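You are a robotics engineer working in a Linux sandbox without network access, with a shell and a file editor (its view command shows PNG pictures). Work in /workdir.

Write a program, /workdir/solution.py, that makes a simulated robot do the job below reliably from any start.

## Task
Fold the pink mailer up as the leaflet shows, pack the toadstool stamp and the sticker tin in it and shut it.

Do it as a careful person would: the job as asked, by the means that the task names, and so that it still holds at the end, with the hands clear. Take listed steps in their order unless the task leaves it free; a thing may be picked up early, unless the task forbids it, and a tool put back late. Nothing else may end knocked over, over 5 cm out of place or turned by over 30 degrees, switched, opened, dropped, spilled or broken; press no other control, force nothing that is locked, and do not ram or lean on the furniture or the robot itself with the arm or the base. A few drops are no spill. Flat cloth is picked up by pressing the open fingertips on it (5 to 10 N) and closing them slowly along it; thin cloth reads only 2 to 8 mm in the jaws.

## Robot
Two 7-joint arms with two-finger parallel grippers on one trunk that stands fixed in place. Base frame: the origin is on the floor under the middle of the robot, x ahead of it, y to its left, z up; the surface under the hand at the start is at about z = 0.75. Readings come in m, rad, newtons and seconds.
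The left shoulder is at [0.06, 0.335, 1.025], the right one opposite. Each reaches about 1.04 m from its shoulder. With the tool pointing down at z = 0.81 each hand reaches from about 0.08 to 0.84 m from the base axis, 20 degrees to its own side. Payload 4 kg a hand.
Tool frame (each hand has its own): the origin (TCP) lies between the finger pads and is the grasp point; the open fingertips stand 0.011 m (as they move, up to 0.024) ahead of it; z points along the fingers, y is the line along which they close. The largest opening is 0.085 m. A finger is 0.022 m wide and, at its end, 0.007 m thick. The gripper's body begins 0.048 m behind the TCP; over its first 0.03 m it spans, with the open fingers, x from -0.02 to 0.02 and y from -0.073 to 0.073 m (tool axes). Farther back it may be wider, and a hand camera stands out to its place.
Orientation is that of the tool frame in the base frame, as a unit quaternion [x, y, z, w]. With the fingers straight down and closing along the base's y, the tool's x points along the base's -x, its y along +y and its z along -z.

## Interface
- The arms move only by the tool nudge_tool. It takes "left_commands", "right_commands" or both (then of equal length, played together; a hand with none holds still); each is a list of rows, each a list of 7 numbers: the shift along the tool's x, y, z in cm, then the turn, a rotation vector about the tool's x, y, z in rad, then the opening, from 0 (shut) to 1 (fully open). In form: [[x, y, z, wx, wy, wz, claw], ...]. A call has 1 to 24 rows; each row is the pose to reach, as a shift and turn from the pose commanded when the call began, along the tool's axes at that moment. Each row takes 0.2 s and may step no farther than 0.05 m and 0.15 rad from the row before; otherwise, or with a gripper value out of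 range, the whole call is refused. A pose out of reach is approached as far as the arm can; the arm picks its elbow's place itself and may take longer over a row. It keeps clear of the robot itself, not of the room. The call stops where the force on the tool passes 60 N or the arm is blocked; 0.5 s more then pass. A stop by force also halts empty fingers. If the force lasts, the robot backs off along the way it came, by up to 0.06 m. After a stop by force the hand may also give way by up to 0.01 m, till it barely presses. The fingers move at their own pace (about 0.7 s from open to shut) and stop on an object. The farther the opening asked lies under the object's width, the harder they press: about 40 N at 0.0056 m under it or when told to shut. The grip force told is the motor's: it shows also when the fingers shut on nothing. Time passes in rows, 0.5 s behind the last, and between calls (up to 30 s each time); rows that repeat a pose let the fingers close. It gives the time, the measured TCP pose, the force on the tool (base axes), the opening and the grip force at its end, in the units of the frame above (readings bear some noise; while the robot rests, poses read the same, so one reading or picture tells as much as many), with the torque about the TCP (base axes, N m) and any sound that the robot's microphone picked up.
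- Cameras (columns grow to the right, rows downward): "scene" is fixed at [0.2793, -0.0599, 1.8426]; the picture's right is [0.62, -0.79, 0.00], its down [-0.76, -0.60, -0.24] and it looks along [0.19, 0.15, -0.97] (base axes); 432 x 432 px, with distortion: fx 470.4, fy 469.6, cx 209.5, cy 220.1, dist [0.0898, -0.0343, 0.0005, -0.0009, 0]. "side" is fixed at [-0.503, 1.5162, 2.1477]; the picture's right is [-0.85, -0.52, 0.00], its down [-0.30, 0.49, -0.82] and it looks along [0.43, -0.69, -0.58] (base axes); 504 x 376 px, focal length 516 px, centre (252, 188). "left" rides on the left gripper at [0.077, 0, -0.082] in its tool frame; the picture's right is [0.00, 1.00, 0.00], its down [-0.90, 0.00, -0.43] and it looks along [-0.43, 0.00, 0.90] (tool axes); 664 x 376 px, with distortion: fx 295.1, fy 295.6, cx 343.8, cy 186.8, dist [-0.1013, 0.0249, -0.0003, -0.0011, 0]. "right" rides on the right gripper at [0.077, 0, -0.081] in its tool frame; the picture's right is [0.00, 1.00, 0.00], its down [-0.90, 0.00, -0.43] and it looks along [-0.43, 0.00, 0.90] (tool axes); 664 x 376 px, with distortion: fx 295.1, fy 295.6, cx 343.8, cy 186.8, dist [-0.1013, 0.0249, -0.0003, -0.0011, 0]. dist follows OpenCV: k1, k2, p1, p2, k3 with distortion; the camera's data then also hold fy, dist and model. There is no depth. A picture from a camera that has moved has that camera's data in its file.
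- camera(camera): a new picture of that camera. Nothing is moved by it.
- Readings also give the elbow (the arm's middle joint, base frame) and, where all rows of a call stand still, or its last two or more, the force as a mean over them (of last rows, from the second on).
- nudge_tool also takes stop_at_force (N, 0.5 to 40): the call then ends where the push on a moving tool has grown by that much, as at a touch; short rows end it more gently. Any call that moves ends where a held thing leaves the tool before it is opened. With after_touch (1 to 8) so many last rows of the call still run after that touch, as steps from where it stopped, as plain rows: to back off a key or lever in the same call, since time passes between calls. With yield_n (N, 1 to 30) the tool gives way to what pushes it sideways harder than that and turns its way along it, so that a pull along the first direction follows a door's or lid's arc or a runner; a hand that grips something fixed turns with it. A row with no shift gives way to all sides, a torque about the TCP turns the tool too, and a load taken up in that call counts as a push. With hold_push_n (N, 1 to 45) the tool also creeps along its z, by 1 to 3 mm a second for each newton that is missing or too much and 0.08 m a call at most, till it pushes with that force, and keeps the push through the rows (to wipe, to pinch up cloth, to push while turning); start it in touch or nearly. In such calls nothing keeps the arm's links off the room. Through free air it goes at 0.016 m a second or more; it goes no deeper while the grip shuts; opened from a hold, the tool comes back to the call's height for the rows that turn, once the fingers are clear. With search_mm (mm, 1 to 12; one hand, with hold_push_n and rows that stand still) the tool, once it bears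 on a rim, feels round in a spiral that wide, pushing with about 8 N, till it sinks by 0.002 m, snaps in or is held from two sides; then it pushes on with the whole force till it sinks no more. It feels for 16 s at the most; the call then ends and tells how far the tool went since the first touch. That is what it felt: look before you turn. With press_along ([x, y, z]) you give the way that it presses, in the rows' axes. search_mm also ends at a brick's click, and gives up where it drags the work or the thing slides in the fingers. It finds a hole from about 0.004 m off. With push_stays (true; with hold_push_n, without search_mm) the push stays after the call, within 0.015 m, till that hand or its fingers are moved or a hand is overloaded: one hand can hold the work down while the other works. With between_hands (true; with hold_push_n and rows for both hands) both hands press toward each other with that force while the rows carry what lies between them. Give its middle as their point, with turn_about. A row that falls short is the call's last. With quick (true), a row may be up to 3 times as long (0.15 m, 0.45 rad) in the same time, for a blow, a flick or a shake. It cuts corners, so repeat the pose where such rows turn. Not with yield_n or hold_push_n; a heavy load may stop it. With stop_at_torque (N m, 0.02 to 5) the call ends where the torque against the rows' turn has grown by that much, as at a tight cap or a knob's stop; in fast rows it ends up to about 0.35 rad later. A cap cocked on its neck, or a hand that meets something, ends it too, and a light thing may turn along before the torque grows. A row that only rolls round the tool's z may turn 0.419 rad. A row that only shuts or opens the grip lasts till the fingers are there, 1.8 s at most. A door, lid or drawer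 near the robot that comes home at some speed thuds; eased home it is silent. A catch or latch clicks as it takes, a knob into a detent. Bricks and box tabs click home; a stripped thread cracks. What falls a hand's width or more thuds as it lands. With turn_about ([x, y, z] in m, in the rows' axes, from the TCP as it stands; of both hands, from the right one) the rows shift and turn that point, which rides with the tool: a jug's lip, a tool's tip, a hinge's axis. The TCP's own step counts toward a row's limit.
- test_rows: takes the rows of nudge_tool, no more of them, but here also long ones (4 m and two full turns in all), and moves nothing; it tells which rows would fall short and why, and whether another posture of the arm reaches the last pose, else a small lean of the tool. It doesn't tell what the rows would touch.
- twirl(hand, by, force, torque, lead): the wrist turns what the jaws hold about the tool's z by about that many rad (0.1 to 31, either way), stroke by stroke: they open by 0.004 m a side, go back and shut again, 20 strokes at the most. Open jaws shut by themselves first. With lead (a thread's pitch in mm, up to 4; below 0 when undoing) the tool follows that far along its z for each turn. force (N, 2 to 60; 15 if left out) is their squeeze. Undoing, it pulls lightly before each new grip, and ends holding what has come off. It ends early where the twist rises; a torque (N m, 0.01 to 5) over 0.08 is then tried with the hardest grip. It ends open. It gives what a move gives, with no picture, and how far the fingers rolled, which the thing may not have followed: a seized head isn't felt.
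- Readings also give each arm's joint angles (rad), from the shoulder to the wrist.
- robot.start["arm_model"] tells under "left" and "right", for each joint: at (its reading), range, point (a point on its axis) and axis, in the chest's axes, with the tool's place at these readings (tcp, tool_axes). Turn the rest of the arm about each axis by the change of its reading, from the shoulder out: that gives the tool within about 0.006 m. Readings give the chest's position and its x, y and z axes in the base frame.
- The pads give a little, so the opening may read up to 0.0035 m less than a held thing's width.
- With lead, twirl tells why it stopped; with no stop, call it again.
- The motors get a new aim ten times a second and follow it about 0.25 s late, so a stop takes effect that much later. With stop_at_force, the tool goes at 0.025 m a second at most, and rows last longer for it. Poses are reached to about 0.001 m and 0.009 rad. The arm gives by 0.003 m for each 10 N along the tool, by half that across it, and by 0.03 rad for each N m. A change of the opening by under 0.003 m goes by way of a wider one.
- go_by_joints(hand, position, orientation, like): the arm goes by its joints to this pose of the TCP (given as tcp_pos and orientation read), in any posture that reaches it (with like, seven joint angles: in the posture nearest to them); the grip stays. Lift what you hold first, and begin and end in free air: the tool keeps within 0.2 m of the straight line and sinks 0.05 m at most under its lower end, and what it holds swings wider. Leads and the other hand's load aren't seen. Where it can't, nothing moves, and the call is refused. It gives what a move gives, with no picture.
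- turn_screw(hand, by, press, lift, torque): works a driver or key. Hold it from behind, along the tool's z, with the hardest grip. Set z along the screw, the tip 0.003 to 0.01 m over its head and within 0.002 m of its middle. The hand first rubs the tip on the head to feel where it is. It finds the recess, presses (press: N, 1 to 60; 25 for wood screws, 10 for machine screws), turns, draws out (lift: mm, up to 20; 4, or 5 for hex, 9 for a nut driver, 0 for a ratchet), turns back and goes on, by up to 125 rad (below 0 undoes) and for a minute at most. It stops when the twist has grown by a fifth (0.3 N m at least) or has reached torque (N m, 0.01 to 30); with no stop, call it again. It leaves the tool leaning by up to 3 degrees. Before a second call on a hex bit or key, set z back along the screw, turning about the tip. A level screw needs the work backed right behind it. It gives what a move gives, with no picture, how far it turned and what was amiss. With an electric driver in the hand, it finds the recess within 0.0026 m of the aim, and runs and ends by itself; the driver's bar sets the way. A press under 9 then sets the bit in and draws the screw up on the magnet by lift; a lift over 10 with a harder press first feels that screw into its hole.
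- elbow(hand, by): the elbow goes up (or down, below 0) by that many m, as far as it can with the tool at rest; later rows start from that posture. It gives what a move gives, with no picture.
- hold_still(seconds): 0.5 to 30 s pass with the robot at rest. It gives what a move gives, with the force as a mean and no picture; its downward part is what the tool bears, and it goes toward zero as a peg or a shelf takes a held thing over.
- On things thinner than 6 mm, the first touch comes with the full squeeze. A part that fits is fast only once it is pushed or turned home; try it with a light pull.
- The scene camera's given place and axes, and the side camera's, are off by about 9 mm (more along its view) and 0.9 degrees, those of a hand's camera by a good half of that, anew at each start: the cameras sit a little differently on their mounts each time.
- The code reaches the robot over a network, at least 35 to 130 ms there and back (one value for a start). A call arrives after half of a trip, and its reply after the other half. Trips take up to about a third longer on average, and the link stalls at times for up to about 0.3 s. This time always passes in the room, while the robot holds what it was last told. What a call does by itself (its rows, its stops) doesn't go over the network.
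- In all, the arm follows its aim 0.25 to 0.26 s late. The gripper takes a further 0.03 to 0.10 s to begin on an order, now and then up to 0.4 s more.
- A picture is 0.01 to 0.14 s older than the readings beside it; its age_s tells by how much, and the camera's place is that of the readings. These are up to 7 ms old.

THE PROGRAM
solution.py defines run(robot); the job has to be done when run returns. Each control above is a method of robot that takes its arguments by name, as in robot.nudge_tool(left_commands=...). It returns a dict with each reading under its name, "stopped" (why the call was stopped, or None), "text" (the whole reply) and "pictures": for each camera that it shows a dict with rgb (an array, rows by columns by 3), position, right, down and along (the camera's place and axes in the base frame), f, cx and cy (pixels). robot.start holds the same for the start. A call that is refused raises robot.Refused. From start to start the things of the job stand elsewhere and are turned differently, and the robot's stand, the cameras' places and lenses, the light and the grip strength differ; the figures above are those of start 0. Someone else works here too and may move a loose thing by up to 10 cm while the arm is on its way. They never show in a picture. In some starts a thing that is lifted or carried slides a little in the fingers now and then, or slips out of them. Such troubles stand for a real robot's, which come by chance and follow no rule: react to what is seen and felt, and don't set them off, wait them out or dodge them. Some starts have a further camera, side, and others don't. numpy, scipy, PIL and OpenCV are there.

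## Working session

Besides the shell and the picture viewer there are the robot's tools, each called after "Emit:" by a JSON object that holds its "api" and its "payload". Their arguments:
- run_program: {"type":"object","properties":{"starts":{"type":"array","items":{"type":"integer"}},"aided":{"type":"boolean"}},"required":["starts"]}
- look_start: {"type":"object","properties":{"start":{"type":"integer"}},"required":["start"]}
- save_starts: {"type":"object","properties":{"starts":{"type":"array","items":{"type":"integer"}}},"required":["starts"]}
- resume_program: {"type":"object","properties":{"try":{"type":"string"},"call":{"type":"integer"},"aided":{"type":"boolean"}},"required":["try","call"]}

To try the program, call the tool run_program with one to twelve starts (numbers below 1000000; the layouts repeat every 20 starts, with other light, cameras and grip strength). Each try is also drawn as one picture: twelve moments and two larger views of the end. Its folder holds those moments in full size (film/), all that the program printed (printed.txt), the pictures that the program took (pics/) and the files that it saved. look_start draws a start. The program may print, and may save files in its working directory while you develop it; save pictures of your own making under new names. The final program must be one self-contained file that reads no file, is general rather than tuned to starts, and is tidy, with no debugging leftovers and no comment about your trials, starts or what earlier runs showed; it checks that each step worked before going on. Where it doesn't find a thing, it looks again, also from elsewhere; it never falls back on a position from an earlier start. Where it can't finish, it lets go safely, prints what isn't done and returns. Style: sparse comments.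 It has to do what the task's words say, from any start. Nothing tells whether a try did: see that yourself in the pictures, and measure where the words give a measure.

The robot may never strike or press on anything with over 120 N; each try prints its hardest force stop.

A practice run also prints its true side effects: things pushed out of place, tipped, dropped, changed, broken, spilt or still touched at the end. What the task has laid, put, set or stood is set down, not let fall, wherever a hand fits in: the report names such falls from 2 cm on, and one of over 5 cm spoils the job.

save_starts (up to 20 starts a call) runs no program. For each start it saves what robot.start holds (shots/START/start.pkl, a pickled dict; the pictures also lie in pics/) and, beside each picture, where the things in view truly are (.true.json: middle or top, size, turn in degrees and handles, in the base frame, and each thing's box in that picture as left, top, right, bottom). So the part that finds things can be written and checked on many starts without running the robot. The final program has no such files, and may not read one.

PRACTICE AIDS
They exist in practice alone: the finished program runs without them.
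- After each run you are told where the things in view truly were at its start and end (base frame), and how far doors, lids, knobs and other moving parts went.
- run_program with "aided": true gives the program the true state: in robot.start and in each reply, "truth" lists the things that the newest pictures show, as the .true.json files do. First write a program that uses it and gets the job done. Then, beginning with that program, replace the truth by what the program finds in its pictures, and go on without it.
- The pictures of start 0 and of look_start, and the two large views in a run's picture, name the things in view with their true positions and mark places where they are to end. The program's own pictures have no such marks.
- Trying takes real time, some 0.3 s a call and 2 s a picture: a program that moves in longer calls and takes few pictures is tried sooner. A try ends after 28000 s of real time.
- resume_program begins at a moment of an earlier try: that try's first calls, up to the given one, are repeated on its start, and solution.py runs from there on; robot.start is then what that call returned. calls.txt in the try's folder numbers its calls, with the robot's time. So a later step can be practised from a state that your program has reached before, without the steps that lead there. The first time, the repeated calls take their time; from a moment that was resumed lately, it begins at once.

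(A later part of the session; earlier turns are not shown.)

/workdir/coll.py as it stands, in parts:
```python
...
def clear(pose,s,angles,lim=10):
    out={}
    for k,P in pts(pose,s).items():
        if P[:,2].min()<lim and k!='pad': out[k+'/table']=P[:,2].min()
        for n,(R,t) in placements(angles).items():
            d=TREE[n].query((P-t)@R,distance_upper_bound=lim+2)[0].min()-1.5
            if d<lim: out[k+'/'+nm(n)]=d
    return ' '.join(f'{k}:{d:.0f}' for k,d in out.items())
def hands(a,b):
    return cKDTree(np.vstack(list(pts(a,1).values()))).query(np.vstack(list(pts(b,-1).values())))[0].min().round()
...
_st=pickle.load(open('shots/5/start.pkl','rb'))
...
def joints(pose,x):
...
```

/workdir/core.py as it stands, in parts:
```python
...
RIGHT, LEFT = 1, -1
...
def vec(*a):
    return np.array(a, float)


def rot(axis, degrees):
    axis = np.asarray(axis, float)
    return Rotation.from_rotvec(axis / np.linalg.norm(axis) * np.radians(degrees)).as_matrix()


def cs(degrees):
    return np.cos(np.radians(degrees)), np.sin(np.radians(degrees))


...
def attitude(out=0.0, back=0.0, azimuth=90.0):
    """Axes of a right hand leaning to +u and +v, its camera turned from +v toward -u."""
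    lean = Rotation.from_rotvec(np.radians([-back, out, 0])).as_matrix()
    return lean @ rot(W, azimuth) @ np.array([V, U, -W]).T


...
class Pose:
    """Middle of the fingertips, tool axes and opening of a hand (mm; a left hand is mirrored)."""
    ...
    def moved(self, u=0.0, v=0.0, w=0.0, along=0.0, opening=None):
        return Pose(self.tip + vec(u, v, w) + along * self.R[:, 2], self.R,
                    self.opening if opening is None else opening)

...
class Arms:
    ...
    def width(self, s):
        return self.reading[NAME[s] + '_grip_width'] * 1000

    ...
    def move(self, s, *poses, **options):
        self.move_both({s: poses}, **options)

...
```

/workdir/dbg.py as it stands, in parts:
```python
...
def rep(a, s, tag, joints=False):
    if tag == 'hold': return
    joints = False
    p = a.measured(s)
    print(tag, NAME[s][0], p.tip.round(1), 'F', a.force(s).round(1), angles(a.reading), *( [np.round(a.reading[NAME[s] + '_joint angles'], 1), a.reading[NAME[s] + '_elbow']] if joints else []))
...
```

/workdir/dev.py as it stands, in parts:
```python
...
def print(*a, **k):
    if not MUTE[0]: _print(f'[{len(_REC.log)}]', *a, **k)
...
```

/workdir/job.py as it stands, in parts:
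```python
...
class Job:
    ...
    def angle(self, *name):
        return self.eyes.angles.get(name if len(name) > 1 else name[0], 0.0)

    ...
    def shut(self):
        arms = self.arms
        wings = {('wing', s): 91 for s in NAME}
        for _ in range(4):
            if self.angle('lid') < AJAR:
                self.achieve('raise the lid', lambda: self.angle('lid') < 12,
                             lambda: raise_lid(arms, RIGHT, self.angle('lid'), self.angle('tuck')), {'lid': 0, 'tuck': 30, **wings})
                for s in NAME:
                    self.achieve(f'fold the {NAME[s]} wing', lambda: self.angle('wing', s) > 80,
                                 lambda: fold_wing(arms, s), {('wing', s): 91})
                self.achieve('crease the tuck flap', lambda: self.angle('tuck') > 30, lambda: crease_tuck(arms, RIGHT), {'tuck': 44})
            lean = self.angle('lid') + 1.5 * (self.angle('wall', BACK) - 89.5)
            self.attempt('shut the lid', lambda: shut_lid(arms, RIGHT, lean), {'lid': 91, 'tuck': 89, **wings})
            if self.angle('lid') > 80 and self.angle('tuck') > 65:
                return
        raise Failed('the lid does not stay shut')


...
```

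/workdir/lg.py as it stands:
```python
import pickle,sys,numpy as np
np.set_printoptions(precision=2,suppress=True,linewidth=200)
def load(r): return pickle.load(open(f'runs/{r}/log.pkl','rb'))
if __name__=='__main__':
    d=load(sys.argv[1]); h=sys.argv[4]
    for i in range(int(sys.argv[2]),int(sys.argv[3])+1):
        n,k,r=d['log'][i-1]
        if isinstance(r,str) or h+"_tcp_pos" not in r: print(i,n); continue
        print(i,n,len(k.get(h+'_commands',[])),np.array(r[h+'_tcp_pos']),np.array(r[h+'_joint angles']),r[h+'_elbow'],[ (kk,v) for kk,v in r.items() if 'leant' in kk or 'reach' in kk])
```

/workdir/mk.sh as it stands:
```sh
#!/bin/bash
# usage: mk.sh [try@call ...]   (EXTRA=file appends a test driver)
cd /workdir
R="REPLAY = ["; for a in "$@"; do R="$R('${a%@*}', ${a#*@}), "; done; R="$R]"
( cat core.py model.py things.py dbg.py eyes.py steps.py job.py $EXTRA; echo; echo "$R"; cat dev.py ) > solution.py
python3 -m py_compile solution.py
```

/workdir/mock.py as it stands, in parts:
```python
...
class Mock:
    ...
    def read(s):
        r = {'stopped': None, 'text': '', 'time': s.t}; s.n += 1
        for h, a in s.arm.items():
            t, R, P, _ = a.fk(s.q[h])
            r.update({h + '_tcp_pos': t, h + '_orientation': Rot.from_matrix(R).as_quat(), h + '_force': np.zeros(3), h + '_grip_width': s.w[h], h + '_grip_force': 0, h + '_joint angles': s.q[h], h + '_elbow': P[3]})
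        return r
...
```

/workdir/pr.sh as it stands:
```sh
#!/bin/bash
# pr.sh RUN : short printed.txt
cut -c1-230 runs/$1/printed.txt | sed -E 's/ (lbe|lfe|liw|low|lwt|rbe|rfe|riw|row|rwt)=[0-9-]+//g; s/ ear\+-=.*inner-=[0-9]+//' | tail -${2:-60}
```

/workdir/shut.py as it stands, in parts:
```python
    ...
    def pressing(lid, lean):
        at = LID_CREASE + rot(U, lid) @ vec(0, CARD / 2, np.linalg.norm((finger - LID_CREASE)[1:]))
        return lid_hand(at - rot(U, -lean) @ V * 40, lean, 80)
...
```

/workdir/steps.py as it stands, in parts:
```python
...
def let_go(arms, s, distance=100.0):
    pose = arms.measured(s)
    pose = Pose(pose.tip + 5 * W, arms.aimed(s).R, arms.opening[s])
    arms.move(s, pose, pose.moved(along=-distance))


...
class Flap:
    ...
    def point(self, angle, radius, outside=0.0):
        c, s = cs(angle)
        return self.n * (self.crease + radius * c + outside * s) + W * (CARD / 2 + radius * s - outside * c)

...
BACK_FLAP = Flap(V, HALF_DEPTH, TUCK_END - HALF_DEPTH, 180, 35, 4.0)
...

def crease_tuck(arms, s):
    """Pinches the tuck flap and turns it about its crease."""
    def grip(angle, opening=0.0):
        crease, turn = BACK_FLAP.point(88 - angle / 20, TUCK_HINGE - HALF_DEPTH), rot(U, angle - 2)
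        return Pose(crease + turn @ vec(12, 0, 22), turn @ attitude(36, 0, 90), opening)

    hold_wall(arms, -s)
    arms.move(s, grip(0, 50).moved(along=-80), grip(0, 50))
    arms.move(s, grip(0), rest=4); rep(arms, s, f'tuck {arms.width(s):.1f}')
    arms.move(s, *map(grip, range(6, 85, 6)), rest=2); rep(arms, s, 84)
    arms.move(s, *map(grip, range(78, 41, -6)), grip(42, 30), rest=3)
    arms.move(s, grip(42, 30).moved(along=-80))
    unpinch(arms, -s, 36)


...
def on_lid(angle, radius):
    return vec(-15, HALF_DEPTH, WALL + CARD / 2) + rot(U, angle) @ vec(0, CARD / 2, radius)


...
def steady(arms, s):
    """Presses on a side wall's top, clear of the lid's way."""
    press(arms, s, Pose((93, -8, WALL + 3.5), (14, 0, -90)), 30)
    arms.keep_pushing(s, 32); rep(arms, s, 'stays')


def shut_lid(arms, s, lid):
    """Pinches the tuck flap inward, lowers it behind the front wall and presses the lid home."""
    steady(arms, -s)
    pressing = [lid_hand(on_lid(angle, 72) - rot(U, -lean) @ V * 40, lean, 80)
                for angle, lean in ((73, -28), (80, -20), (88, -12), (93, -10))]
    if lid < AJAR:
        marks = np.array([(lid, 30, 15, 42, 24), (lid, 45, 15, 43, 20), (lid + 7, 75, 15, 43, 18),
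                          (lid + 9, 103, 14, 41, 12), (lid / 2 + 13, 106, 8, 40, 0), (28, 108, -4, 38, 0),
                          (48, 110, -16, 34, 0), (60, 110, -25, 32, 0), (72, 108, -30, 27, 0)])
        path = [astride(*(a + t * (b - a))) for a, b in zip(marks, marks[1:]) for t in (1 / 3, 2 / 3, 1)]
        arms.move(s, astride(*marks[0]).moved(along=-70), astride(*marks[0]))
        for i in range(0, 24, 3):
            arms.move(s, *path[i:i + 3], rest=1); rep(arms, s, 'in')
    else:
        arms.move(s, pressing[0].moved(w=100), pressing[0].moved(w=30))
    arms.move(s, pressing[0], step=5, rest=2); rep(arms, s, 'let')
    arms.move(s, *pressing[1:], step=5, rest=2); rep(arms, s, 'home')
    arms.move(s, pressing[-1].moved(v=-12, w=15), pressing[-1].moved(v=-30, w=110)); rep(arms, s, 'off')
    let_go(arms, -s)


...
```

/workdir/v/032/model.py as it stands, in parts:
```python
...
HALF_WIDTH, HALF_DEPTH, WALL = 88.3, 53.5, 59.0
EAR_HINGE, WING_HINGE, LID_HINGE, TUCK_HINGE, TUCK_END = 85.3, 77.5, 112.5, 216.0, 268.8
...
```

Emit:
{"api": "resume_program", "payload": {"try": "033_start48", "call": 412, "aided": true}}

```text
start 48: the program ran to its end; ended at 857 s after 29 calls; force stops 0; side effects: none; picture: runs/037_start48/film.png
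truly, at the start (base frame, m): pink mailer middle [0.47, 0.014, 0.751], turned -59.0 degrees; toadstool stamp middle [0.463, 0.25, 0.759], turned -178.0 degrees; pink mailer inside top [0.473, 0.017, 0.753], turned -59.0 degrees; sticker tin middle [0.489, -0.268, 0.758], turned -115.0 degrees; pink mailer right inner wall middle [0.564, -0.143, 0.751], turned to 0.0 degrees (shut 90.0, open 0.0); pink mailer right front ear middle [0.455, -0.12, 0.751], turned to -0.0 degrees (shut 90.0, open 0.0); pink mailer right wall top middle [0.547, -0.115, 0.751], turned to 0.0 degrees (shut 90.0, open 0.0); pink mailer right outer wall middle [0.53, -0.087, 0.751], turned to -0.0 degrees (shut 90.0, open 0.0); pink mailer left back ear middle [0.484, 0.149, 0.751], turned to 0.0 degrees (shut 90.0, open 0.0); pink mailer left lid wing middle [0.561, 0.184, 0.751], turned to 0.0 degrees (shut 90.0, open 0.0); pink mailer left inner wall middle [0.376, 0.172, 0.751], turned to 0.0 degrees (shut 90.0, open 0.0); pink mailer left wall top middle [0.393, 0.144, 0.751], turned to 0.0 degrees (shut 90.0, open 0.0); pink mailer left outer wall middle [0.409, 0.116, 0.751], turned to -0.0 degrees (shut 90.0, open 0.0); pink mailer right back ear middle [0.596, -0.037, 0.751], turned to 0.0 degrees (shut 90.0, open 0.0); pink mailer front wall middle [0.399, -0.028, 0.751], turned to 0.0 degrees (shut 90.0, open 0.0); pink mailer lid middle [0.611, 0.099, 0.751], turned to -0.0 degrees (shut 90.0, open 0.0)
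truly, at the end (base frame, m): pink mailer middle [0.52, 0.065, 0.751], turned -88.0 degrees; toadstool stamp middle [0.522, 0.11, 0.762], turned 3.0 degrees; pink mailer right wall top middle [0.522, -0.02, 0.811], turned to 81.2 degrees (shut 90.0, open 0.0); pink mailer left wall top middle [0.517, 0.15, 0.811], turned to 82.4 degrees (shut 90.0, open 0.0); pink mailer right outer wall middle [0.523, -0.024, 0.781], turned to 89.6 degrees (shut 90.0, open 0.0); pink mailer left outer wall middle [0.517, 0.153, 0.781], turned to 89.5 degrees (shut 90.0, open 0.0); pink mailer right lid wing middle [0.525, -0.012, 0.787], turned to 91.0 degrees (shut 90.0, open 0.0); pink mailer right inner wall middle [0.522, -0.017, 0.783], turned to 98.0 degrees (shut 90.0, open 0.0); pink mailer left lid wing middle [0.52, 0.141, 0.787], turned to 91.0 degrees (shut 90.0, open 0.0); pink mailer right front ear middle [0.49, -0.021, 0.782], turned to 89.4 degrees (shut 90.0, open 0.0); pink mailer left inner wall middle [0.517, 0.146, 0.782], turned to 96.9 degrees (shut 90.0, open 0.0); pink mailer left front ear middle [0.484, 0.149, 0.782], turned to 89.4 degrees (shut 90.0, open 0.0); pink mailer lid middle [0.522, 0.065, 0.808], turned to 92.9 degrees (shut 90.0, open 0.0); pink mailer back wall middle [0.573, 0.067, 0.781], turned to 89.6 degrees (shut 90.0, open 0.0); pink mailer tuck flap middle [0.47, 0.063, 0.78], turned to 86.3 degrees (shut 90.0, open 0.0); pink mailer front wall middle [0.463, 0.063, 0.781], turned to 84.4 degrees (shut 90.0, open 0.0)
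truly, parts that move: pink mailer right inner wall turns from 90 (shut) to 0 (open) degrees: 0 at the start, 0 to 98.1 on the way, 98 at the end; pink mailer right front ear turns from 90 (shut) to 0 (open) degrees: -0 at the start, -0 to 89.5 on the way, 89.4 at the end; pink mailer right wall top turns from 90 (shut) to 0 (open) degrees: 0 at the start, 0 to 81.2 on the way, 81.2 at the end; pink mailer right outer wall turns from 90 (shut) to 0 (open) degrees: -0 at the start, -0 to 89.6 on the way, 89.6 at the end; pink mailer left back ear turns from 90 (shut) to 0 (open) degrees: 0 at the start, 0 to 90.2 on the way, 89.5 at the end; pink mailer left lid wing turns from 90 (shut) to 0 (open) degrees: 0 at the start, 0 to 91.1 on the way, 91 at the end; pink mailer left inner wall turns from 90 (shut) to 0 (open) degrees: 0 at the start, 0 to 97 on the way, 96.9 at the end; pink mailer left wall top turns from 90 (shut) to 0 (open) degrees: 0 at the start, 0 to 82.4 on the way, 82.4 at the end
replay ('033_start48', 412) 6.9297695
[412] SEEN 521,66 2 wall-=87 wall+=86 tuck=45 ear+-=93 ear++=88 wing+=89 outer+=87 top+=92 inner+=95 ear--=91 ear-+=79 wing-=91 outer-=88 top-=88 inner-=97 1.000
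[412] > shut the lid
[420] held l [93.5 -7.7 59.1] F [ 1.6 -2.3 27.8] 519,65 2 t0 bw=86 fw=88 lbe=90 lfe=90 liw=97 llw=91 low=90 lwt=82 l=-1 rlw=91 rwt=81 tf=46
[421] stays l [93.4 -7.7 59. ] F [ 2.1 -3.4 31.8] 519,65 2 t0 bw=86 fw=88 lbe=90 lfe=90 liw=97 llw=91 low=90 lwt=82 l=-1 rlw=91 rwt=81 tf=46
[423] in r [-24.2  62.3 198.1] F [-0.6  1.2  0.2] 519,65 2 t0 bw=86 fw=88 lbe=90 lfe=90 liw=97 llw=91 low=90 lwt=82 l=2 rlw=91 rwt=81 tf=46
[424] in r [-23.1  39.  174.6] F [-0.6  1.3  0.1] 520,65 2 t0 bw=86 fw=88 lbe=90 lfe=90 liw=97 llw=91 low=90 lwt=82 l=9 rlw=91 rwt=81 tf=69
[425] in r [-22.8  35.6 153.9] F [ 1.8 -0.5  3.3] 520,65 2 t0 bw=86 fw=88 lbe=90 lfe=90 liw=97 llw=91 low=90 lwt=82 l=8 rlw=91 rwt=81 tf=98
[426] in r [-24.4  19.  148.9] F [-2.2  0.4  3.1] 520,65 2 t0 bw=88 fw=88 lbe=90 lfe=90 liw=97 llw=91 low=90 lwt=82 l=13 rlw=91 rwt=81 tf=103
[427]   STOP stopped in row 4 (right hand): the held thing left the tool; the commanded pose is now the measured one
[428] in r [-24.3  -1.9 134.7] F [-2.8 -1.9  1.7] 520,65 2 t0 bw=89 fw=88 lbe=90 lfe=90 liw=97 llw=91 low=90 lwt=82 l=27 rlw=91 rwt=81 tf=106
[429] in r [-24.3 -19.4 110.3] F [ 0.  -1.7  4.3] 520,65 2 t0 bw=89 fw=88 lbe=90 lfe=90 liw=97 llw=91 low=90 lwt=82 l=47 rlw=91 rwt=81 tf=109
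[430] in r [-24.1 -27.5  95.3] F [-0.1 -1.6  3.2] 520,65 2 t0 bw=89 fw=88 lbe=90 lfe=90 liw=97 llw=91 low=90 lwt=82 l=59 rlw=91 rwt=81 tf=109
[431] in r [-24.1 -33.1  80.5] F [-2.9 -0.2  1.7] 520,65 2 t0 bw=89 fw=88 lbe=90 lfe=90 liw=97 llw=91 low=90 lwt=82 l=71 rlw=91 rwt=81 tf=107
[432] let r [-21.5 -51.4  69.8] F [1.3 2.3 2.2] 520,65 2 t0 fw=84 lbe=90 lfe=90 liw=97 llw=91 low=90 lwt=82 l=71 rfe=90 rlw=91 rwt=81 tf=97
[433] home r [-24.  -59.1  57.3] F [-1.5 -0.5  2.7] 520,65 2 t0 fw=84 lbe=90 lfe=90 liw=97 llw=91 low=90 lwt=82 l=93 rfe=89 rlw=91 rwt=81 tf=86
[434] off r [-23.7 -86.8 166.3] F [ 0.2  0.3 -0.6] 520,65 2 t0 bw=90 fw=84 lbe=90 lfe=90 liw=97 llw=91 low=90 lwt=82 l=93 rlw=91 rwt=81 tf=86
[441] SEEN 519,65 2 wall-=86 wall+=87 lid=85 tuck=86 ear+-=93 ear++=88 wing+=91 outer+=88 top+=92 inner+=95 ear--=91 ear-+=78 wing-=91 outer-=88 top-=88 inner-=97 1.000
[441] The mailer is folded, packed and shut.
```

```bash
cd /workdir && ./pr.sh 037_start48
```

```text
replay ('033_start48', 412) 6.9297695
[412] SEEN 521,66 2 wall-=87 wall+=86 tuck=45 1.000
[412] > shut the lid
[420] held l [93.5 -7.7 59.1] F [ 1.6 -2.3 27.8] 519,65 2 t0 bw=86 fw=88 llw=91 l=-1 rlw=91 tf=46
[421] stays l [93.4 -7.7 59. ] F [ 2.1 -3.4 31.8] 519,65 2 t0 bw=86 fw=88 llw=91 l=-1 rlw=91 tf=46
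[423] in r [-24.2  62.3 198.1] F [-0.6  1.2  0.2] 519,65 2 t0 bw=86 fw=88 llw=91 l=2 rlw=91 tf=46
[424] in r [-23.1  39.  174.6] F [-0.6  1.3  0.1] 520,65 2 t0 bw=86 fw=88 llw=91 l=9 rlw=91 tf=69
[425] in r [-22.8  35.6 153.9] F [ 1.8 -0.5  3.3] 520,65 2 t0 bw=86 fw=88 llw=91 l=8 rlw=91 tf=98
[426] in r [-24.4  19.  148.9] F [-2.2  0.4  3.1] 520,65 2 t0 bw=88 fw=88 llw=91 l=13 rlw=91 tf=103
[427]   STOP stopped in row 4 (right hand): the held thing left the tool; the commanded pose is now the measured one
[428] in r [-24.3  -1.9 134.7] F [-2.8 -1.9  1.7] 520,65 2 t0 bw=89 fw=88 llw=91 l=27 rlw=91 tf=106
[429] in r [-24.3 -19.4 110.3] F [ 0.  -1.7  4.3] 520,65 2 t0 bw=89 fw=88 llw=91 l=47 rlw=91 tf=109
[430] in r [-24.1 -27.5  95.3] F [-0.1 -1.6  3.2] 520,65 2 t0 bw=89 fw=88 llw=91 l=59 rlw=91 tf=109
[431] in r [-24.1 -33.1  80.5] F [-2.9 -0.2  1.7] 520,65 2 t0 bw=89 fw=88 llw=91 l=71 rlw=91 tf=107
[432] let r [-21.5 -51.4  69.8] F [1.3 2.3 2.2] 520,65 2 t0 fw=84 llw=91 l=71 rlw=91 tf=97
[433] home r [-24.  -59.1  57.3] F [-1.5 -0.5  2.7] 520,65 2 t0 fw=84 llw=91 l=93 rlw=91 tf=86
[434] off r [-23.7 -86.8 166.3] F [ 0.2  0.3 -0.6] 520,65 2 t0 bw=90 fw=84 llw=91 l=93 rlw=91 tf=86
[441] SEEN 519,65 2 wall-=86 wall+=87 lid=85 tuck=86 1.000
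[441] The mailer is folded, packed and shut.
```

```bash
cd /workdir && python3 - <<'E'
s=open('steps.py').read()
s=s.replace('''        for i in range(0, 24, 3):
            arms.move(s, *path[i:i + 3], rest=1); rep(arms, s, 'in')
''','''        arms.move(s, *path[:12], rest=1); rep(arms, s, 'in')
        arms.move(s, *path[12:], rest=1); rep(arms, s, 'in')
''')
s=s.replace("(88, -12), (93, -10))","(88, -12), (91.5, -10))")
s=s.replace('''    arms.move(s, pressing[-1].moved(v=-12, w=15), pressing[-1].moved(v=-30, w=110)); rep(arms, s, 'off')
''','''    loose = pressing[-1].moved(w=5)
    arms.move(s, loose, loose.moved(v=42), step=8, rest=2); rep(arms, s, 'square')
    arms.move(s, loose.moved(v=-12, w=10), loose.moved(v=-30, w=105)); rep(arms, s, 'off')
''')
open('steps.py','w').write(s)
E
cat > t10.py <<'E'

_shut_lid, _n = shut_lid, [0]
def shut_lid(arms, s, lid):
    _n[0] += 1
    if _n[0] > 1: return _shut_lid(arms, s, lid)
    steady(arms, -s)
    P = [Pose(on_lid(a, 80) + 7 * V * cs(a)[0], (30, 0, 90), 0, (-11, 0, 0)) for a in range(-20, 91, 10)]
    arms.move(s, P[0].moved(along=-90), *P, rest=2); rep(arms, s, 'spoilt')
    arms.move(s, *P[::-1][:7], P[4].moved(w=80)); rep(arms, s, 'spoilt')
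    let_go(arms, -s)
E
EXTRA=t10.py ./mk.sh 033_start48@412 033_start50@405 033_start52@374
```

```text
(no output)
```

Emit:
{"api": "resume_program", "payload": {"try": "033_start48", "call": 412, "aided": true}}

```text
start 48: the program ran to its end; ended at 973 s after 81 calls; force stops 0; side effects: none; picture: runs/038_start48/film.png
truly, at the start (base frame, m): pink mailer middle [0.47, 0.014, 0.751], turned -59.0 degrees; toadstool stamp middle [0.463, 0.25, 0.759], turned -178.0 degrees; pink mailer inside top [0.473, 0.017, 0.753], turned -59.0 degrees; sticker tin middle [0.489, -0.268, 0.758], turned -115.0 degrees; pink mailer right inner wall middle [0.564, -0.143, 0.751], turned to 0.0 degrees (shut 90.0, open 0.0); pink mailer right front ear middle [0.455, -0.12, 0.751], turned to -0.0 degrees (shut 90.0, open 0.0); pink mailer right wall top middle [0.547, -0.115, 0.751], turned to 0.0 degrees (shut 90.0, open 0.0); pink mailer right outer wall middle [0.53, -0.087, 0.751], turned to -0.0 degrees (shut 90.0, open 0.0); pink mailer left back ear middle [0.484, 0.149, 0.751], turned to 0.0 degrees (shut 90.0, open 0.0); pink mailer left lid wing middle [0.561, 0.184, 0.751], turned to 0.0 degrees (shut 90.0, open 0.0); pink mailer left inner wall middle [0.376, 0.172, 0.751], turned to 0.0 degrees (shut 90.0, open 0.0); pink mailer left wall top middle [0.393, 0.144, 0.751], turned to 0.0 degrees (shut 90.0, open 0.0); pink mailer left outer wall middle [0.409, 0.116, 0.751], turned to -0.0 degrees (shut 90.0, open 0.0); pink mailer right back ear middle [0.596, -0.037, 0.751], turned to 0.0 degrees (shut 90.0, open 0.0); pink mailer front wall middle [0.399, -0.028, 0.751], turned to 0.0 degrees (shut 90.0, open 0.0); pink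 mailer lid middle [0.611, 0.099, 0.751], turned to -0.0 degrees (shut 90.0, open 0.0)
truly, at the end (base frame, m): pink mailer middle [0.52, 0.065, 0.751], turned -89.0 degrees; toadstool stamp middle [0.523, 0.11, 0.762], turned 2.0 degrees; pink mailer right wall top middle [0.522, -0.02, 0.811], turned to 81.2 degrees (shut 90.0, open 0.0); pink mailer left wall top middle [0.518, 0.15, 0.811], turned to 83.2 degrees (shut 90.0, open 0.0); pink mailer right outer wall middle [0.522, -0.024, 0.781], turned to 89.6 degrees (shut 90.0, open 0.0); pink mailer left outer wall middle [0.518, 0.153, 0.781], turned to 89.6 degrees (shut 90.0, open 0.0); pink mailer right lid wing middle [0.521, -0.012, 0.788], turned to 91.0 degrees (shut 90.0, open 0.0); pink mailer left lid wing middle [0.518, 0.141, 0.788], turned to 90.9 degrees (shut 90.0, open 0.0); pink mailer right inner wall middle [0.521, -0.017, 0.783], turned to 98.0 degrees (shut 90.0, open 0.0); pink mailer left inner wall middle [0.518, 0.146, 0.782], turned to 96.0 degrees (shut 90.0, open 0.0); pink mailer right front ear middle [0.49, -0.021, 0.781], turned to 89.5 degrees (shut 90.0, open 0.0); pink mailer left front ear middle [0.487, 0.149, 0.781], turned to 89.4 degrees (shut 90.0, open 0.0); pink mailer lid middle [0.52, 0.065, 0.81], turned to 89.3 degrees (shut 90.0, open 0.0); pink mailer back wall middle [0.573, 0.066, 0.781], turned to 91.3 degrees (shut 90.0, open 0.0); pink mailer tuck flap middle [0.469, 0.064, 0.783], turned to 90.2 degrees (shut 90.0, open 0.0); pink mailer front wall middle [0.465, 0.064, 0.781], turned to 87.5 degrees (shut 90.0, open 0.0)
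truly, parts that move: pink mailer right inner wall turns from 90 (shut) to 0 (open) degrees: 0 at the start, 0 to 98.1 on the way, 98 at the end; pink mailer right front ear turns from 90 (shut) to 0 (open) degrees: -0 at the start, -0 to 89.5 on the way, 89.5 at the end; pink mailer right wall top turns from 90 (shut) to 0 (open) degrees: 0 at the start, 0 to 81.2 on the way, 81.2 at the end; pink mailer right outer wall turns from 90 (shut) to 0 (open) degrees: -0 at the start, -0 to 89.6 on the way, 89.6 at the end; pink mailer left back ear turns from 90 (shut) to 0 (open) degrees: 0 at the start, 0 to 90.1 on the way, 89.5 at the end; pink mailer left lid wing turns from 90 (shut) to 0 (open) degrees: 0 at the start, 0 to 91.1 on the way, 90.9 at the end; pink mailer left inner wall turns from 90 (shut) to 0 (open) degrees: 0 at the start, 0 to 97.6 on the way, 96 at the end; pink mailer left wall top turns from 90 (shut) to 0 (open) degrees: 0 at the start, 0 to 83.2 on the way, 83.2 at the end
lwt=82 l=46 riw=98 rlw=91 row=90 rwt=81 tf=35
[442] raised r [ -3.1  76.  194.9] F [ 0.3 -0.2  0. ] 520,65 2 t0 bw=91 fw=88 liw=97 llw=91 low=90 lwt=82 l=-24 riw=98 rlw=91 row=90 rwt=81 tf=28
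[443] off r [ -3.1 -34.3 238.3] F [ 1.  -0.2 -0.3] 520,65 2 t0 bw=91 fw=88 liw=97 llw=91 low=90 lwt=82 l=-5 riw=98 rlw=91 row=90 rwt=81 tf=35
[450] SEEN 519,65 2 wall-=87 wall+=92 lid=-8 tuck=30 ear+-=93 ear++=87 wing+=91 outer+=88 top+=92 inner+=95 ear--=91 ear-+=76 wing-=91 outer-=88 top-=88 inner-=97 0.986
[450] > crease the tuck flap
[456] wall 9.6 l [ 84.9 -20.   31.7] F [-0.4 -0.3  3.6] 520,65 2 t0 bw=91 fw=88 lbe=90 lfe=90 liw=98 llw=91 low=90 lwt=83 l=-5 rfe=90 riw=98 tf=35
[458] tuck 0.0 r [ 12.   60.2 183.7] F [ 0.2  0.1 -0.3] 520,65 2 t0 bw=91 fw=88 lbe=90 lfe=90 liw=98 llw=91 low=90 lwt=83 l=3 rlw=91 rwt=81 tf=46
[459] 84 r [ 13.1  49.3 172.8] F [ 1.9 -1.4  6.2] 520,65 2 t0 bw=91 fw=88 lbe=90 lfe=90 liw=98 llw=91 low=90 lwt=83 rlw=91 rwt=81 tf=118
[469] SEEN 519,65 1 wall-=87 wall+=96 lid=-7 tuck=70 ear+-=93 ear++=87 wing+=91 outer+=88 top+=92 inner+=95 ear--=91 ear-+=76 wing-=92 outer-=88 top-=88 inner-=97 0.996
[469] > shut the lid
[478] held l [95.6 -6.8 58.8] F [ 0.2  0.3 26.9] 520,65 1 t0 bw=91 fw=88 lfe=90 liw=96 llw=91 low=90 lwt=83 l=2 riw=98 rlw=91 rwt=81 tf=61
[479] stays l [94.7 -6.9 58.7] F [ 0.8 -1.2 31. ] 520,65 1 t0 bw=91 fw=88 lfe=90 liw=96 llw=91 low=90 lwt=83 l=2 riw=98 rlw=91 rwt=81 tf=61
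[481] in r [-23.6  13.8 145.3] F [-0.9 -1.   1.2] 520,65 1 t0 bw=91 fw=88 lfe=90 liw=96 llw=91 low=90 lwt=83 l=13 riw=98 rlw=91 rwt=81 tf=104
[482] in r [-23.6 -35.6  83.3] F [-0.9 -2.   3.1] 520,65 1 t0 bw=91 fw=88 lfe=90 liw=96 llw=91 low=90 lwt=83 l=68 rfe=90 rlw=91 rwt=81 tf=102
[483] let r [-22.7 -52.6  71.9] F [1.3 1.6 2.3] 520,65 1 t0 bw=91 fw=88 lfe=90 liw=96 llw=91 low=90 lwt=83 l=68 rfe=90 rlw=91 rwt=81 tf=102
[484] home r [-24.2 -60.2  59.6] F [-0.  -0.5  0.9] 520,65 1 t0 fw=88 lfe=90 liw=96 llw=91 low=90 lwt=83 l=89 rfe=90 riw=98 rlw=91 rwt=81 tf=90
[485] square r [-24.  -18.4  65.8] F [ 0.2 -0.9  0.1] 520,65 1 t0 bw=91 fw=88 lfe=90 liw=96 llw=91 low=90 lwt=83 l=89 riw=98 rlw=91 rwt=81 tf=90
[486] off r [-22.2 -90.7 168.2] F [-0.2 -0.4 -0.3] 520,65 1 t0 bw=91 fw=88 lfe=90 liw=96 llw=91 low=90 lwt=83 l=89 rfe=90 rlw=91 rwt=81 tf=90
[493] SEEN 520,65 1 wall-=87 wall+=90 lid=81 tuck=88 ear+-=93 ear++=86 wing+=90 outer+=88 top+=92 inner+=95 ear--=91 ear-+=76 wing-=91 outer-=88 top-=89 inner-=97 0.998
[493] The mailer is folded, packed and shut.
```

```bash
cd /workdir && ./pr.sh 038_start48
```

```text
replay ('033_start48', 412) 6.9297695
[412] SEEN 521,66 2 wall-=87 wall+=86 tuck=45 1.000
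[412] > shut the lid
[420] held l [93.9 -7.5 59. ] F [ 0.3 -1.6 27.4] 519,65 2 t0 bw=86 fw=88 llw=91 l=-1 rlw=91 tf=46
[421] stays l [93.9 -7.4 58.9] F [ 1.9 -3.2 31.8] 519,65 2 t0 bw=86 fw=88 llw=91 l=-1 rlw=91 tf=46
[423] spoilt r [-26.1 -27.4  70.8] F [-0.1 -0.1  3.8] 519,65 2 t0 bw=91 fw=88 llw=91 l=86 rlw=91 tf=33
[424] spoilt r [-23.4  35.3 221.8] F [1.1 0.1 0.4] 519,65 2 t0 bw=91 fw=88 llw=91 l=46 rlw=91 tf=35
[431] SEEN 520,66 2 wall-=87 wall+=90 lid=49 tuck=32 0.999
[431] > raise the lid
[439] held l [94.4 -8.5 58.9] F [ 0.5 -2.5 26.4] 519,65 2 t0 bw=91 fw=88 llw=91 l=46 rlw=91 tf=35
[440] stays l [93.8 -8.4 58.8] F [ 1.1 -2.8 31.7] 520,65 2 t0 bw=91 fw=88 llw=91 l=46 rlw=91 tf=35
[442] raised r [ -3.1  76.  194.9] F [ 0.3 -0.2  0. ] 520,65 2 t0 bw=91 fw=88 llw=91 l=-24 rlw=91 tf=28
[443] off r [ -3.1 -34.3 238.3] F [ 1.  -0.2 -0.3] 520,65 2 t0 bw=91 fw=88 llw=91 l=-5 rlw=91 tf=35
[450] SEEN 519,65 2 wall-=87 wall+=92 lid=-8 tuck=30 0.986
[450] > crease the tuck flap
[456] wall 9.6 l [ 84.9 -20.   31.7] F [-0.4 -0.3  3.6] 520,65 2 t0 bw=91 fw=88 llw=91 l=-5 tf=35
[458] tuck 0.0 r [ 12.   60.2 183.7] F [ 0.2  0.1 -0.3] 520,65 2 t0 bw=91 fw=88 llw=91 l=3 rlw=91 tf=46
[459] 84 r [ 13.1  49.3 172.8] F [ 1.9 -1.4  6.2] 520,65 2 t0 bw=91 fw=88 llw=91 rlw=91 tf=118
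[469] SEEN 519,65 1 wall-=87 wall+=96 lid=-7 tuck=70 0.996
[469] > shut the lid
[478] held l [95.6 -6.8 58.8] F [ 0.2  0.3 26.9] 520,65 1 t0 bw=91 fw=88 llw=91 l=2 rlw=91 tf=61
[479] stays l [94.7 -6.9 58.7] F [ 0.8 -1.2 31. ] 520,65 1 t0 bw=91 fw=88 llw=91 l=2 rlw=91 tf=61
[481] in r [-23.6  13.8 145.3] F [-0.9 -1.   1.2] 520,65 1 t0 bw=91 fw=88 llw=91 l=13 rlw=91 tf=104
[482] in r [-23.6 -35.6  83.3] F [-0.9 -2.   3.1] 520,65 1 t0 bw=91 fw=88 llw=91 l=68 rlw=91 tf=102
[483] let r [-22.7 -52.6  71.9] F [1.3 1.6 2.3] 520,65 1 t0 bw=91 fw=88 llw=91 l=68 rlw=91 tf=102
[484] home r [-24.2 -60.2  59.6] F [-0.  -0.5  0.9] 520,65 1 t0 fw=88 llw=91 l=89 rlw=91 tf=90
[485] square r [-24.  -18.4  65.8] F [ 0.2 -0.9  0.1] 520,65 1 t0 bw=91 fw=88 llw=91 l=89 rlw=91 tf=90
[486] off r [-22.2 -90.7 168.2] F [-0.2 -0.4 -0.3] 520,65 1 t0 bw=91 fw=88 llw=91 l=89 rlw=91 tf=90
[493] SEEN 520,65 1 wall-=87 wall+=90 lid=81 tuck=88 0.998
[493] The mailer is folded, packed and shut.
```

```bash
cd /workdir
cat > /tmp/c.py <<'E'
exec(open('coll.py').read()); exec(open('steps.py').read())
H=Pose((85,-20,32),(0,-10,180),9)
base={('wall',1):88,('wall',-1):87}
for s in (1,-1): base.update({('outer',s):90,('top',s):82,('inner',s):98,('wing',s):91,('ear',s,1):90,('ear',s,-1):90})
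def grip(angle, opening=0.0):
    crease, turn = BACK_FLAP.point(88 - angle / 20, TUCK_HINGE - HALF_DEPTH), rot(U, angle - 2)
    return Pose(crease + turn @ vec(12, 0, 22), turn @ attitude(36, 0, 90), opening)
for a in (0,30,45,60,72,84,90,96,102):
    p=grip(a,3); print(a,p.tip.round(),hands(p,H),clear(p,1,{**base,('wall',1):88-a/20,'tuck':a+a/20},8),joints(p,.52),joints(p,.5), (p.tip-p.R[:,2]*320).round())
print(_st['arm_model']['right']['range'])
E
python3 /tmp/c.py; python3 lg.py 033_start48 398 404 right; cat mjob.py | head -40
```

```text
0 [ 12.  60. 186.] 80.0 pad/tuck:0 finger/tuck:0 link/tuck:8 [ 1.4 -0.7  1.1  1.7] [ 1.4 -0.7  1.1  1.7] [200.  69. 445.]
30 [ 12.  53. 183.] 38.0 pad/tuck:0 finger/tuck:0 link/tuck:8 [ 1.9 -1.3  0.5  2.6] [ 2.  -1.4  0.5  2.7] [200. -68. 412.]
45 [ 12.  51. 180.] 30.0 pad/tuck:0 finger/tuck:0 link/tuck:8 [ 1.9 -0.6  0.3  1.9] [ 2.1 -0.6  0.3  1.9] [ 200. -126.  369.]
60 [ 12.  49. 175.] 30.0 pad/tuck:0 finger/tuck:0 link/tuck:8 [ 2.3  0.4 -0.9  1.1] [ 2.4  0.3 -1.   1.2] [ 200. -171.  312.]
72 [ 12.  49. 171.] 32.0 pad/tuck:0 finger/tuck:0 link/tuck:8 [ 2.4  0.2 -1.3  1.4] [ 2.5  0.2 -1.4  1.4] [ 200. -195.  259.]
84 [ 12.  49. 166.] 31.0 pad/tuck:0 finger/tuck:0 link/tuck:8 [ 2.4  0.2 -1.7  1.5] [ 2.5  0.2 -1.8  1.5] [ 200. -207.  202.]
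90 [ 12.  50. 164.] 31.0 pad/tuck:0 finger/tuck:0 link/tuck:8 [ 2.4  0.2 -1.9  1.6] [ 2.4  0.2 -1.9  1.6] [ 200. -209.  173.]
96 [ 12.  51. 161.] 29.0 pad/tuck:0 finger/tuck:0 link/tuck:8 [ 2.3  0.2 -2.   1.7] [ 2.4  0.2 -2.1  1.7] [ 200. -207.  143.]
102 [ 12.  52. 159.] 27.0 pad/tuck:0 finger/tuck:0 link/tuck:8 link/wing+:7 [ 2.3  0.2 -2.1  1.8] [ 2.3  0.2 -2.2  1.8] [ 200. -203.  114.]
[[-3.05433, 3.05433], [-2.19911, 2.19911], [-3.05433, 3.05433], [0.03491, 2.53073], [-3.05433, 3.05433], [-2.04204, 2.04204], [-3.05433, 3.05433]]
398 nudge_tool 0 [ 0.54 -0.17  1.02] [-0.19  0.68 -0.63  1.16  0.03  1.51  2.48] [0.3146, -0.3844, 1.3548] []
399 nudge_tool 0 [ 0.54 -0.17  1.02] [-0.19  0.68 -0.63  1.16  0.03  1.51  2.48] [0.3146, -0.3844, 1.3548] []
400 nudge_tool 14 [0.58 0.04 0.95] [ 0.13  0.79 -0.42  1.24 -0.36  0.98  1.37] [0.3566, -0.2983, 1.3208] []
401 nudge_tool 5 [0.58 0.04 0.96] [ 0.13  0.79 -0.42  1.24 -0.36  0.99  1.36] [0.3533, -0.2972, 1.3223] []
402 nudge_tool 16 [0.55 0.04 0.92] [ 0.26  1.05 -0.48  2.29  0.1  -1.54  1.92] [0.4129, -0.246, 1.2365] []
403 nudge_tool 11 [0.56 0.04 0.94] [-0.02  0.65 -0.72  1.98 -0.2  -0.21  1.64] [0.3101, -0.3392, 1.3612] []
404 nudge_tool 3 [ 0.52 -0.01  1.  ] [-0.27  0.48 -0.92  2.09 -0.15 -0.11  1.58] [0.2419, -0.3888, 1.3986] []
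# whole job in the kinematic mock; reports elbow range, joint margins and transit clearances per step
import sys, mock, json, glob, collections, inspect
from mock import np, Rot
g=mock.load('core.py','model.py','things.py','steps.py','job.py')
C={}; exec(open('coll.py').read().split('import pickle')[0],C)
START=int(sys.argv[1]); 
for a in sys.argv[2:]: exec(a,g)
T={}
for f in glob.glob(f'shots/{START}/pics/*.true.json'):
    d=json.load(open(f))
    for t in (d if isinstance(d,list) else d['things']): T[t['name']]=t
Frame=g['Frame']
class Eyes:
    def __init__(s,r): s.angles={}; s.views=[]; m=T['pink mailer']; s.frame=Frame(*m['centre'][:2],(m['yaw']+90+180)%360-180)
    def look(s): pass
    def take(s,*a): return []
    def find_blank(s): return True
    def calibrate(s,v): return True
    def follow(s,near,exp): s.frame=near; s.angles.update(exp); EXP.clear(); return True
    def mailer_moved(s): return False
    def spot(s,t,v):
        if t.place is None: t.place=Frame(*T[t.name]['centre'][:2],T[t.name]['yaw'])
        return True
    def inspect(s,t,c): pass
g['Eyes']=Eyes; g['show']=lambda j:0
def wrap(n,u):
    o=g[n]
    def f(a,s,t,x): o(a,s,t,x); t.place=Frame(*a.frame.to_world((u(x),0,0))[:2])
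    g[n]=f
wrap('put_inside',lambda x:x); wrap('push_aside',lambda x:-x)
EXP={}; STAT=collections.OrderedDict(); cur=['survey']
class M(mock.Mock):
    def nudge_tool(s,**k):
        fn=[f.function for f in inspect.stack()[1:] if f.function not in('play','move','move_both','<module>','<lambda>','approach','carry','press','hold')][0]
        st=STAT.setdefault(cur[0],{})
        n=len(next(v for key,v in k.items() if key.endswith('commands')))
        base={h:s.arm[h].fk(s.q[h])[:2] for h in s.arm}
        for i in range(n):
            P={}
            for h,sd in (('right',1),('left',-1)):
```

```bash
cd /workdir && python3 - <<'E'
s=open('steps.py').read()
s=s.replace("def crease_tuck(arms, s):","def crease_tuck(arms, s, rest):")
s=s.replace('''    arms.move(s, grip(0, 50).moved(along=-80), grip(0, 50))
    arms.move(s, grip(0), rest=4); rep(arms, s, f'tuck {arms.width(s):.1f}')
    arms.move(s, *map(grip, range(6, 85, 6)), rest=2); rep(arms, s, 84)
''','''    start = 6 * max(0, round(rest / 6))
    arms.move(s, grip(start, 50).moved(along=-80), grip(start, 50))
    arms.move(s, grip(start), rest=4); rep(arms, s, f'tuck {arms.width(s):.1f}')
    arms.move(s, *map(grip, range(start + 6, 85, 6)), rest=2); rep(arms, s, 84)
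''')
s=s.replace('''(lid, 45, 15, 43, 20), (lid + 7, 75, 15, 43, 18),
                          (lid + 9, 103, 14, 41, 12), (lid / 2 + 13, 106, 8, 40, 0), (28, 108, -4, 38, 0),''','''(lid, 45, 15, 43, 20), (lid + 13, 70, 12, 43, 18),
                          (lid + 15, 102, 10, 41, 12), (lid / 2 + 18, 106, 4, 40, 0), (32, 108, -6, 38, 0),''')
open('steps.py','w').write(s)
s=open('job.py').read()
s=s.replace("""self.angle('tuck') > 30, lambda: crease_tuck(arms, RIGHT), {'tuck': 44})""","""self.angle('tuck') > 36,
                             lambda: crease_tuck(arms, RIGHT, self.angle('tuck')), {'tuck': 44})""")
s=s.replace("self.angle('lid') > 80 and self.angle('tuck') > 65","self.angle('lid') > 75 and self.angle('tuck') > 65")
open('job.py','w').write(s)
E
EXTRA=t10.py ./mk.sh 033_start48@412 033_start50@405 033_start52@374
```

```text
(no output)
```

Emit:
{"api": "resume_program", "payload": {"try": "033_start48", "call": 412, "aided": true}}

```text
start 48: the program ran to its end; ended at 973 s after 81 calls; force stops 0; side effects: none; picture: runs/039_start48/film.png
truly, at the start (base frame, m): pink mailer middle [0.47, 0.014, 0.751], turned -59.0 degrees; toadstool stamp middle [0.463, 0.25, 0.759], turned -178.0 degrees; pink mailer inside top [0.473, 0.017, 0.753], turned -59.0 degrees; sticker tin middle [0.489, -0.268, 0.758], turned -115.0 degrees; pink mailer right inner wall middle [0.564, -0.143, 0.751], turned to 0.0 degrees (shut 90.0, open 0.0); pink mailer right front ear middle [0.455, -0.12, 0.751], turned to -0.0 degrees (shut 90.0, open 0.0); pink mailer right wall top middle [0.547, -0.115, 0.751], turned to 0.0 degrees (shut 90.0, open 0.0); pink mailer right outer wall middle [0.53, -0.087, 0.751], turned to -0.0 degrees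 (shut 90.0, open 0.0); pink mailer left back ear middle [0.484, 0.149, 0.751], turned to 0.0 degrees (shut 90.0, open 0.0); pink mailer left lid wing middle [0.561, 0.184, 0.751], turned to 0.0 degrees (shut 90.0, open 0.0); pink mailer left inner wall middle [0.376, 0.172, 0.751], turned to 0.0 degrees (shut 90.0, open 0.0); pink mailer left wall top middle [0.393, 0.144, 0.751], turned to 0.0 degrees (shut 90.0, open 0.0); pink mailer left outer wall middle [0.409, 0.116, 0.751], turned to -0.0 degrees (shut 90.0, open 0.0); pink mailer right back ear middle [0.596, -0.037, 0.751], turned to 0.0 degrees (shut 90.0, open 0.0); pink mailer front wall middle [0.399, -0.028, 0.751], turned to 0.0 degrees (shut 90.0, open 0.0); pink mailer lid middle [0.611, 0.099, 0.751], turned to -0.0 degrees (shut 90.0, open 0.0)
truly, at the end (base frame, m): pink mailer middle [0.521, 0.064, 0.751], turned -88.0 degrees; toadstool stamp middle [0.524, 0.11, 0.762], turned 3.0 degrees; pink mailer right wall top middle [0.524, -0.021, 0.811], turned to 81.3 degrees (shut 90.0, open 0.0); pink mailer left wall top middle [0.519, 0.15, 0.811], turned to 83.1 degrees (shut 90.0, open 0.0); pink mailer right outer wall middle [0.524, -0.024, 0.781], turned to 89.6 degrees (shut 90.0, open 0.0); pink mailer right lid wing middle [0.525, -0.012, 0.789], turned to 91.0 degrees (shut 90.0, open 0.0); pink mailer left lid wing middle [0.52, 0.141, 0.789], turned to 90.9 degrees (shut 90.0, open 0.0); pink mailer left outer wall middle [0.519, 0.153, 0.781], turned to 89.6 degrees (shut 90.0, open 0.0); pink mailer right inner wall middle [0.524, -0.017, 0.783], turned to 97.9 degrees (shut 90.0, open 0.0); pink mailer left inner wall middle [0.519, 0.146, 0.782], turned to 96.1 degrees (shut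 90.0, open 0.0); pink mailer right front ear middle [0.493, -0.022, 0.781], turned to 89.5 degrees (shut 90.0, open 0.0); pink mailer left front ear middle [0.487, 0.148, 0.781], turned to 89.4 degrees (shut 90.0, open 0.0); pink mailer lid middle [0.523, 0.064, 0.811], turned to 89.5 degrees (shut 90.0, open 0.0); pink mailer back wall middle [0.575, 0.066, 0.781], turned to 90.1 degrees (shut 90.0, open 0.0); pink mailer tuck flap middle [0.471, 0.063, 0.785], turned to 89.7 degrees (shut 90.0, open 0.0); pink mailer front wall middle [0.467, 0.063, 0.781], turned to 87.4 degrees (shut 90.0, open 0.0)
truly, parts that move: pink mailer right inner wall turns from 90 (shut) to 0 (open) degrees: 0 at the start, 0 to 98.1 on the way, 97.9 at the end; pink mailer right front ear turns from 90 (shut) to 0 (open) degrees: -0 at the start, -0 to 89.5 on the way, 89.5 at the end; pink mailer right wall top turns from 90 (shut) to 0 (open) degrees: 0 at the start, 0 to 81.3 on the way, 81.3 at the end; pink mailer right outer wall turns from 90 (shut) to 0 (open) degrees: -0 at the start, -0 to 89.6 on the way, 89.6 at the end; pink mailer left back ear turns from 90 (shut) to 0 (open) degrees: 0 at the start, 0 to 90.1 on the way, 89.5 at the end; pink mailer left lid wing turns from 90 (shut) to 0 (open) degrees: 0 at the start, 0 to 91.1 on the way, 90.9 at the end; pink mailer left inner wall turns from 90 (shut) to 0 (open) degrees: 0 at the start, 0 to 97.6 on the way, 96.1 at the end; pink mailer left wall top turns from 90 (shut) to 0 (open) degrees: 0 at the start, 0 to 83.1 on the way, 83.1 at the end
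=97 llw=91 low=90 lwt=82 l=-24 riw=98 rlw=91 row=90 rwt=81 tf=29
[443] off r [ -3.2 -33.8 237.8] F [ 0.2  0.1 -0.9] 520,65 2 t0 bw=91 fw=88 liw=97 llw=91 low=90 lwt=82 l=-5 riw=98 rlw=91 row=90 rwt=81 tf=35
[450] SEEN 519,65 2 wall-=88 wall+=92 lid=-7 tuck=30 ear+-=93 ear++=87 wing+=91 outer+=88 top+=91 inner+=95 ear--=90 ear-+=76 wing-=91 outer-=88 top-=88 inner-=97 0.987
[450] > crease the tuck flap
[456] wall 9.8 l [ 84.6 -20.3  32.1] F [-0.3 -1.1  5.2] 520,64 2 t0 bw=91 fw=88 lbe=90 lfe=90 liw=98 llw=91 low=90 lwt=83 l=-5 rfe=90 riw=98 tf=35
[458] tuck 2.6 r [ 12.2  53.8 180.7] F [-0.2 -0.1  0.2] 520,64 2 t0 bw=91 fw=88 lbe=90 lfe=90 liw=98 llw=91 low=90 lwt=83 l=-7 rlw=91 rwt=81 tf=34
[459] 84 r [ 12.   48.1 166.6] F [ 0.3 -1.6  0.4] 522,64 2 t0 bw=91 fw=88 lbe=90 lfe=90 liw=98 llw=91 low=90 lwt=83 l=-9 rlw=91 rwt=81 tf=89
[467] SEEN 520,65 1 wall-=87 wall+=93 lid=-7 tuck=53 ear+-=93 ear++=87 wing+=92 outer+=88 top+=91 inner+=95 ear--=89 ear-+=76 wing-=91 outer-=88 top-=89 inner-=97 0.997
[467] > shut the lid
[476] held l [94.7 -7.3 59. ] F [ 0.5  0.3 26.8] 521,65 2 t0 bw=91 fw=87 lbe=90 lfe=90 liw=96 llw=91 low=90 lwt=83 l=-3 rlw=91 rwt=81 tf=47
[477] stays l [93.8 -7.1 59.1] F [ 0.7 -1.1 31.5] 521,65 2 t0 bw=91 fw=87 lbe=90 lfe=90 liw=96 llw=91 low=90 lwt=83 l=-3 rlw=91 rwt=81 tf=47
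[479] in r [-24.4   9.3 145.4] F [-3.2 -2.8  3.6] 521,65 2 t0 bw=91 fw=87 lbe=90 lfe=90 liw=96 llw=91 low=90 lwt=83 l=24 rlw=91 rwt=81 tf=97
[480]   STOP stopped in row 13 (right hand): the held thing left the tool; the commanded pose is now the measured one
[481] in r [-23.2 -35.2  81.5] F [ 0.2 -3.8  0.8] 521,64 2 t0 fw=87 lbe=90 lfe=90 liw=96 llw=91 low=90 lwt=83 l=70 rfe=90 rlw=91 rwt=81 tf=101
[482] let r [-23.7 -52.8  71.5] F [-0.4 -0.   0.4] 521,64 2 t0 fw=87 lbe=90 lfe=90 liw=96 llw=91 low=90 lwt=83 l=71 rfe=90 rlw=91 rwt=81 tf=100
[483] home r [-23.5 -59.3  60.4] F [-0.7  0.1  1.9] 521,64 2 t0 fw=87 lbe=90 lfe=90 liw=96 llw=91 low=90 lwt=83 l=90 rfe=90 rlw=91 rwt=81 tf=90
[484] square r [-24.  -17.7  63.3] F [-0. -1.  0.] 521,64 2 t0 bw=90 fw=87 lbe=90 lfe=90 liw=96 llw=91 low=90 lwt=83 l=90 rlw=91 rwt=81 tf=90
[485] off r [-22.4 -87.6 169.6] F [-0.5  0.7 -0.6] 521,64 2 t0 bw=90 fw=87 lbe=90 lfe=90 liw=96 llw=91 low=90 lwt=83 l=90 rlw=91 rwt=81 tf=90
[493] SEEN 522,64 2 wall-=87 wall+=88 lid=105 tuck=74 ear+-=93 ear++=86 wing+=90 outer+=88 top+=91 inner+=94 ear--=86 ear-+=76 wing-=90 outer-=88 top-=89 inner-=96 0.999
[493] The mailer is folded, packed and shut.
```

```bash
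cd /workdir && sed -i "s/self.angle('lid') > 75 and self.angle('tuck') > 65/self.angle('lid') > 75 and self.angle('lid') + self.angle('tuck') > 150/" job.py && ./mk.sh && mkdir -p v/040 && cp core.py model.py things.py eyes.py steps.py job.py v/040/ && cat summ.sh
```

```text
#!/bin/bash
for d in runs/$1_start*; do echo "== $d $(grep -c . $d/printed.txt)"; grep -E "trouble|Stopped|Traceback|Error|folded, packed|STOP|!!" $d/printed.txt | grep -v "heard click" | cut -c1-150; grep "> " $d/printed.txt | sed 's/.*> //' | uniq -c | awk '$1>1' ; done
```

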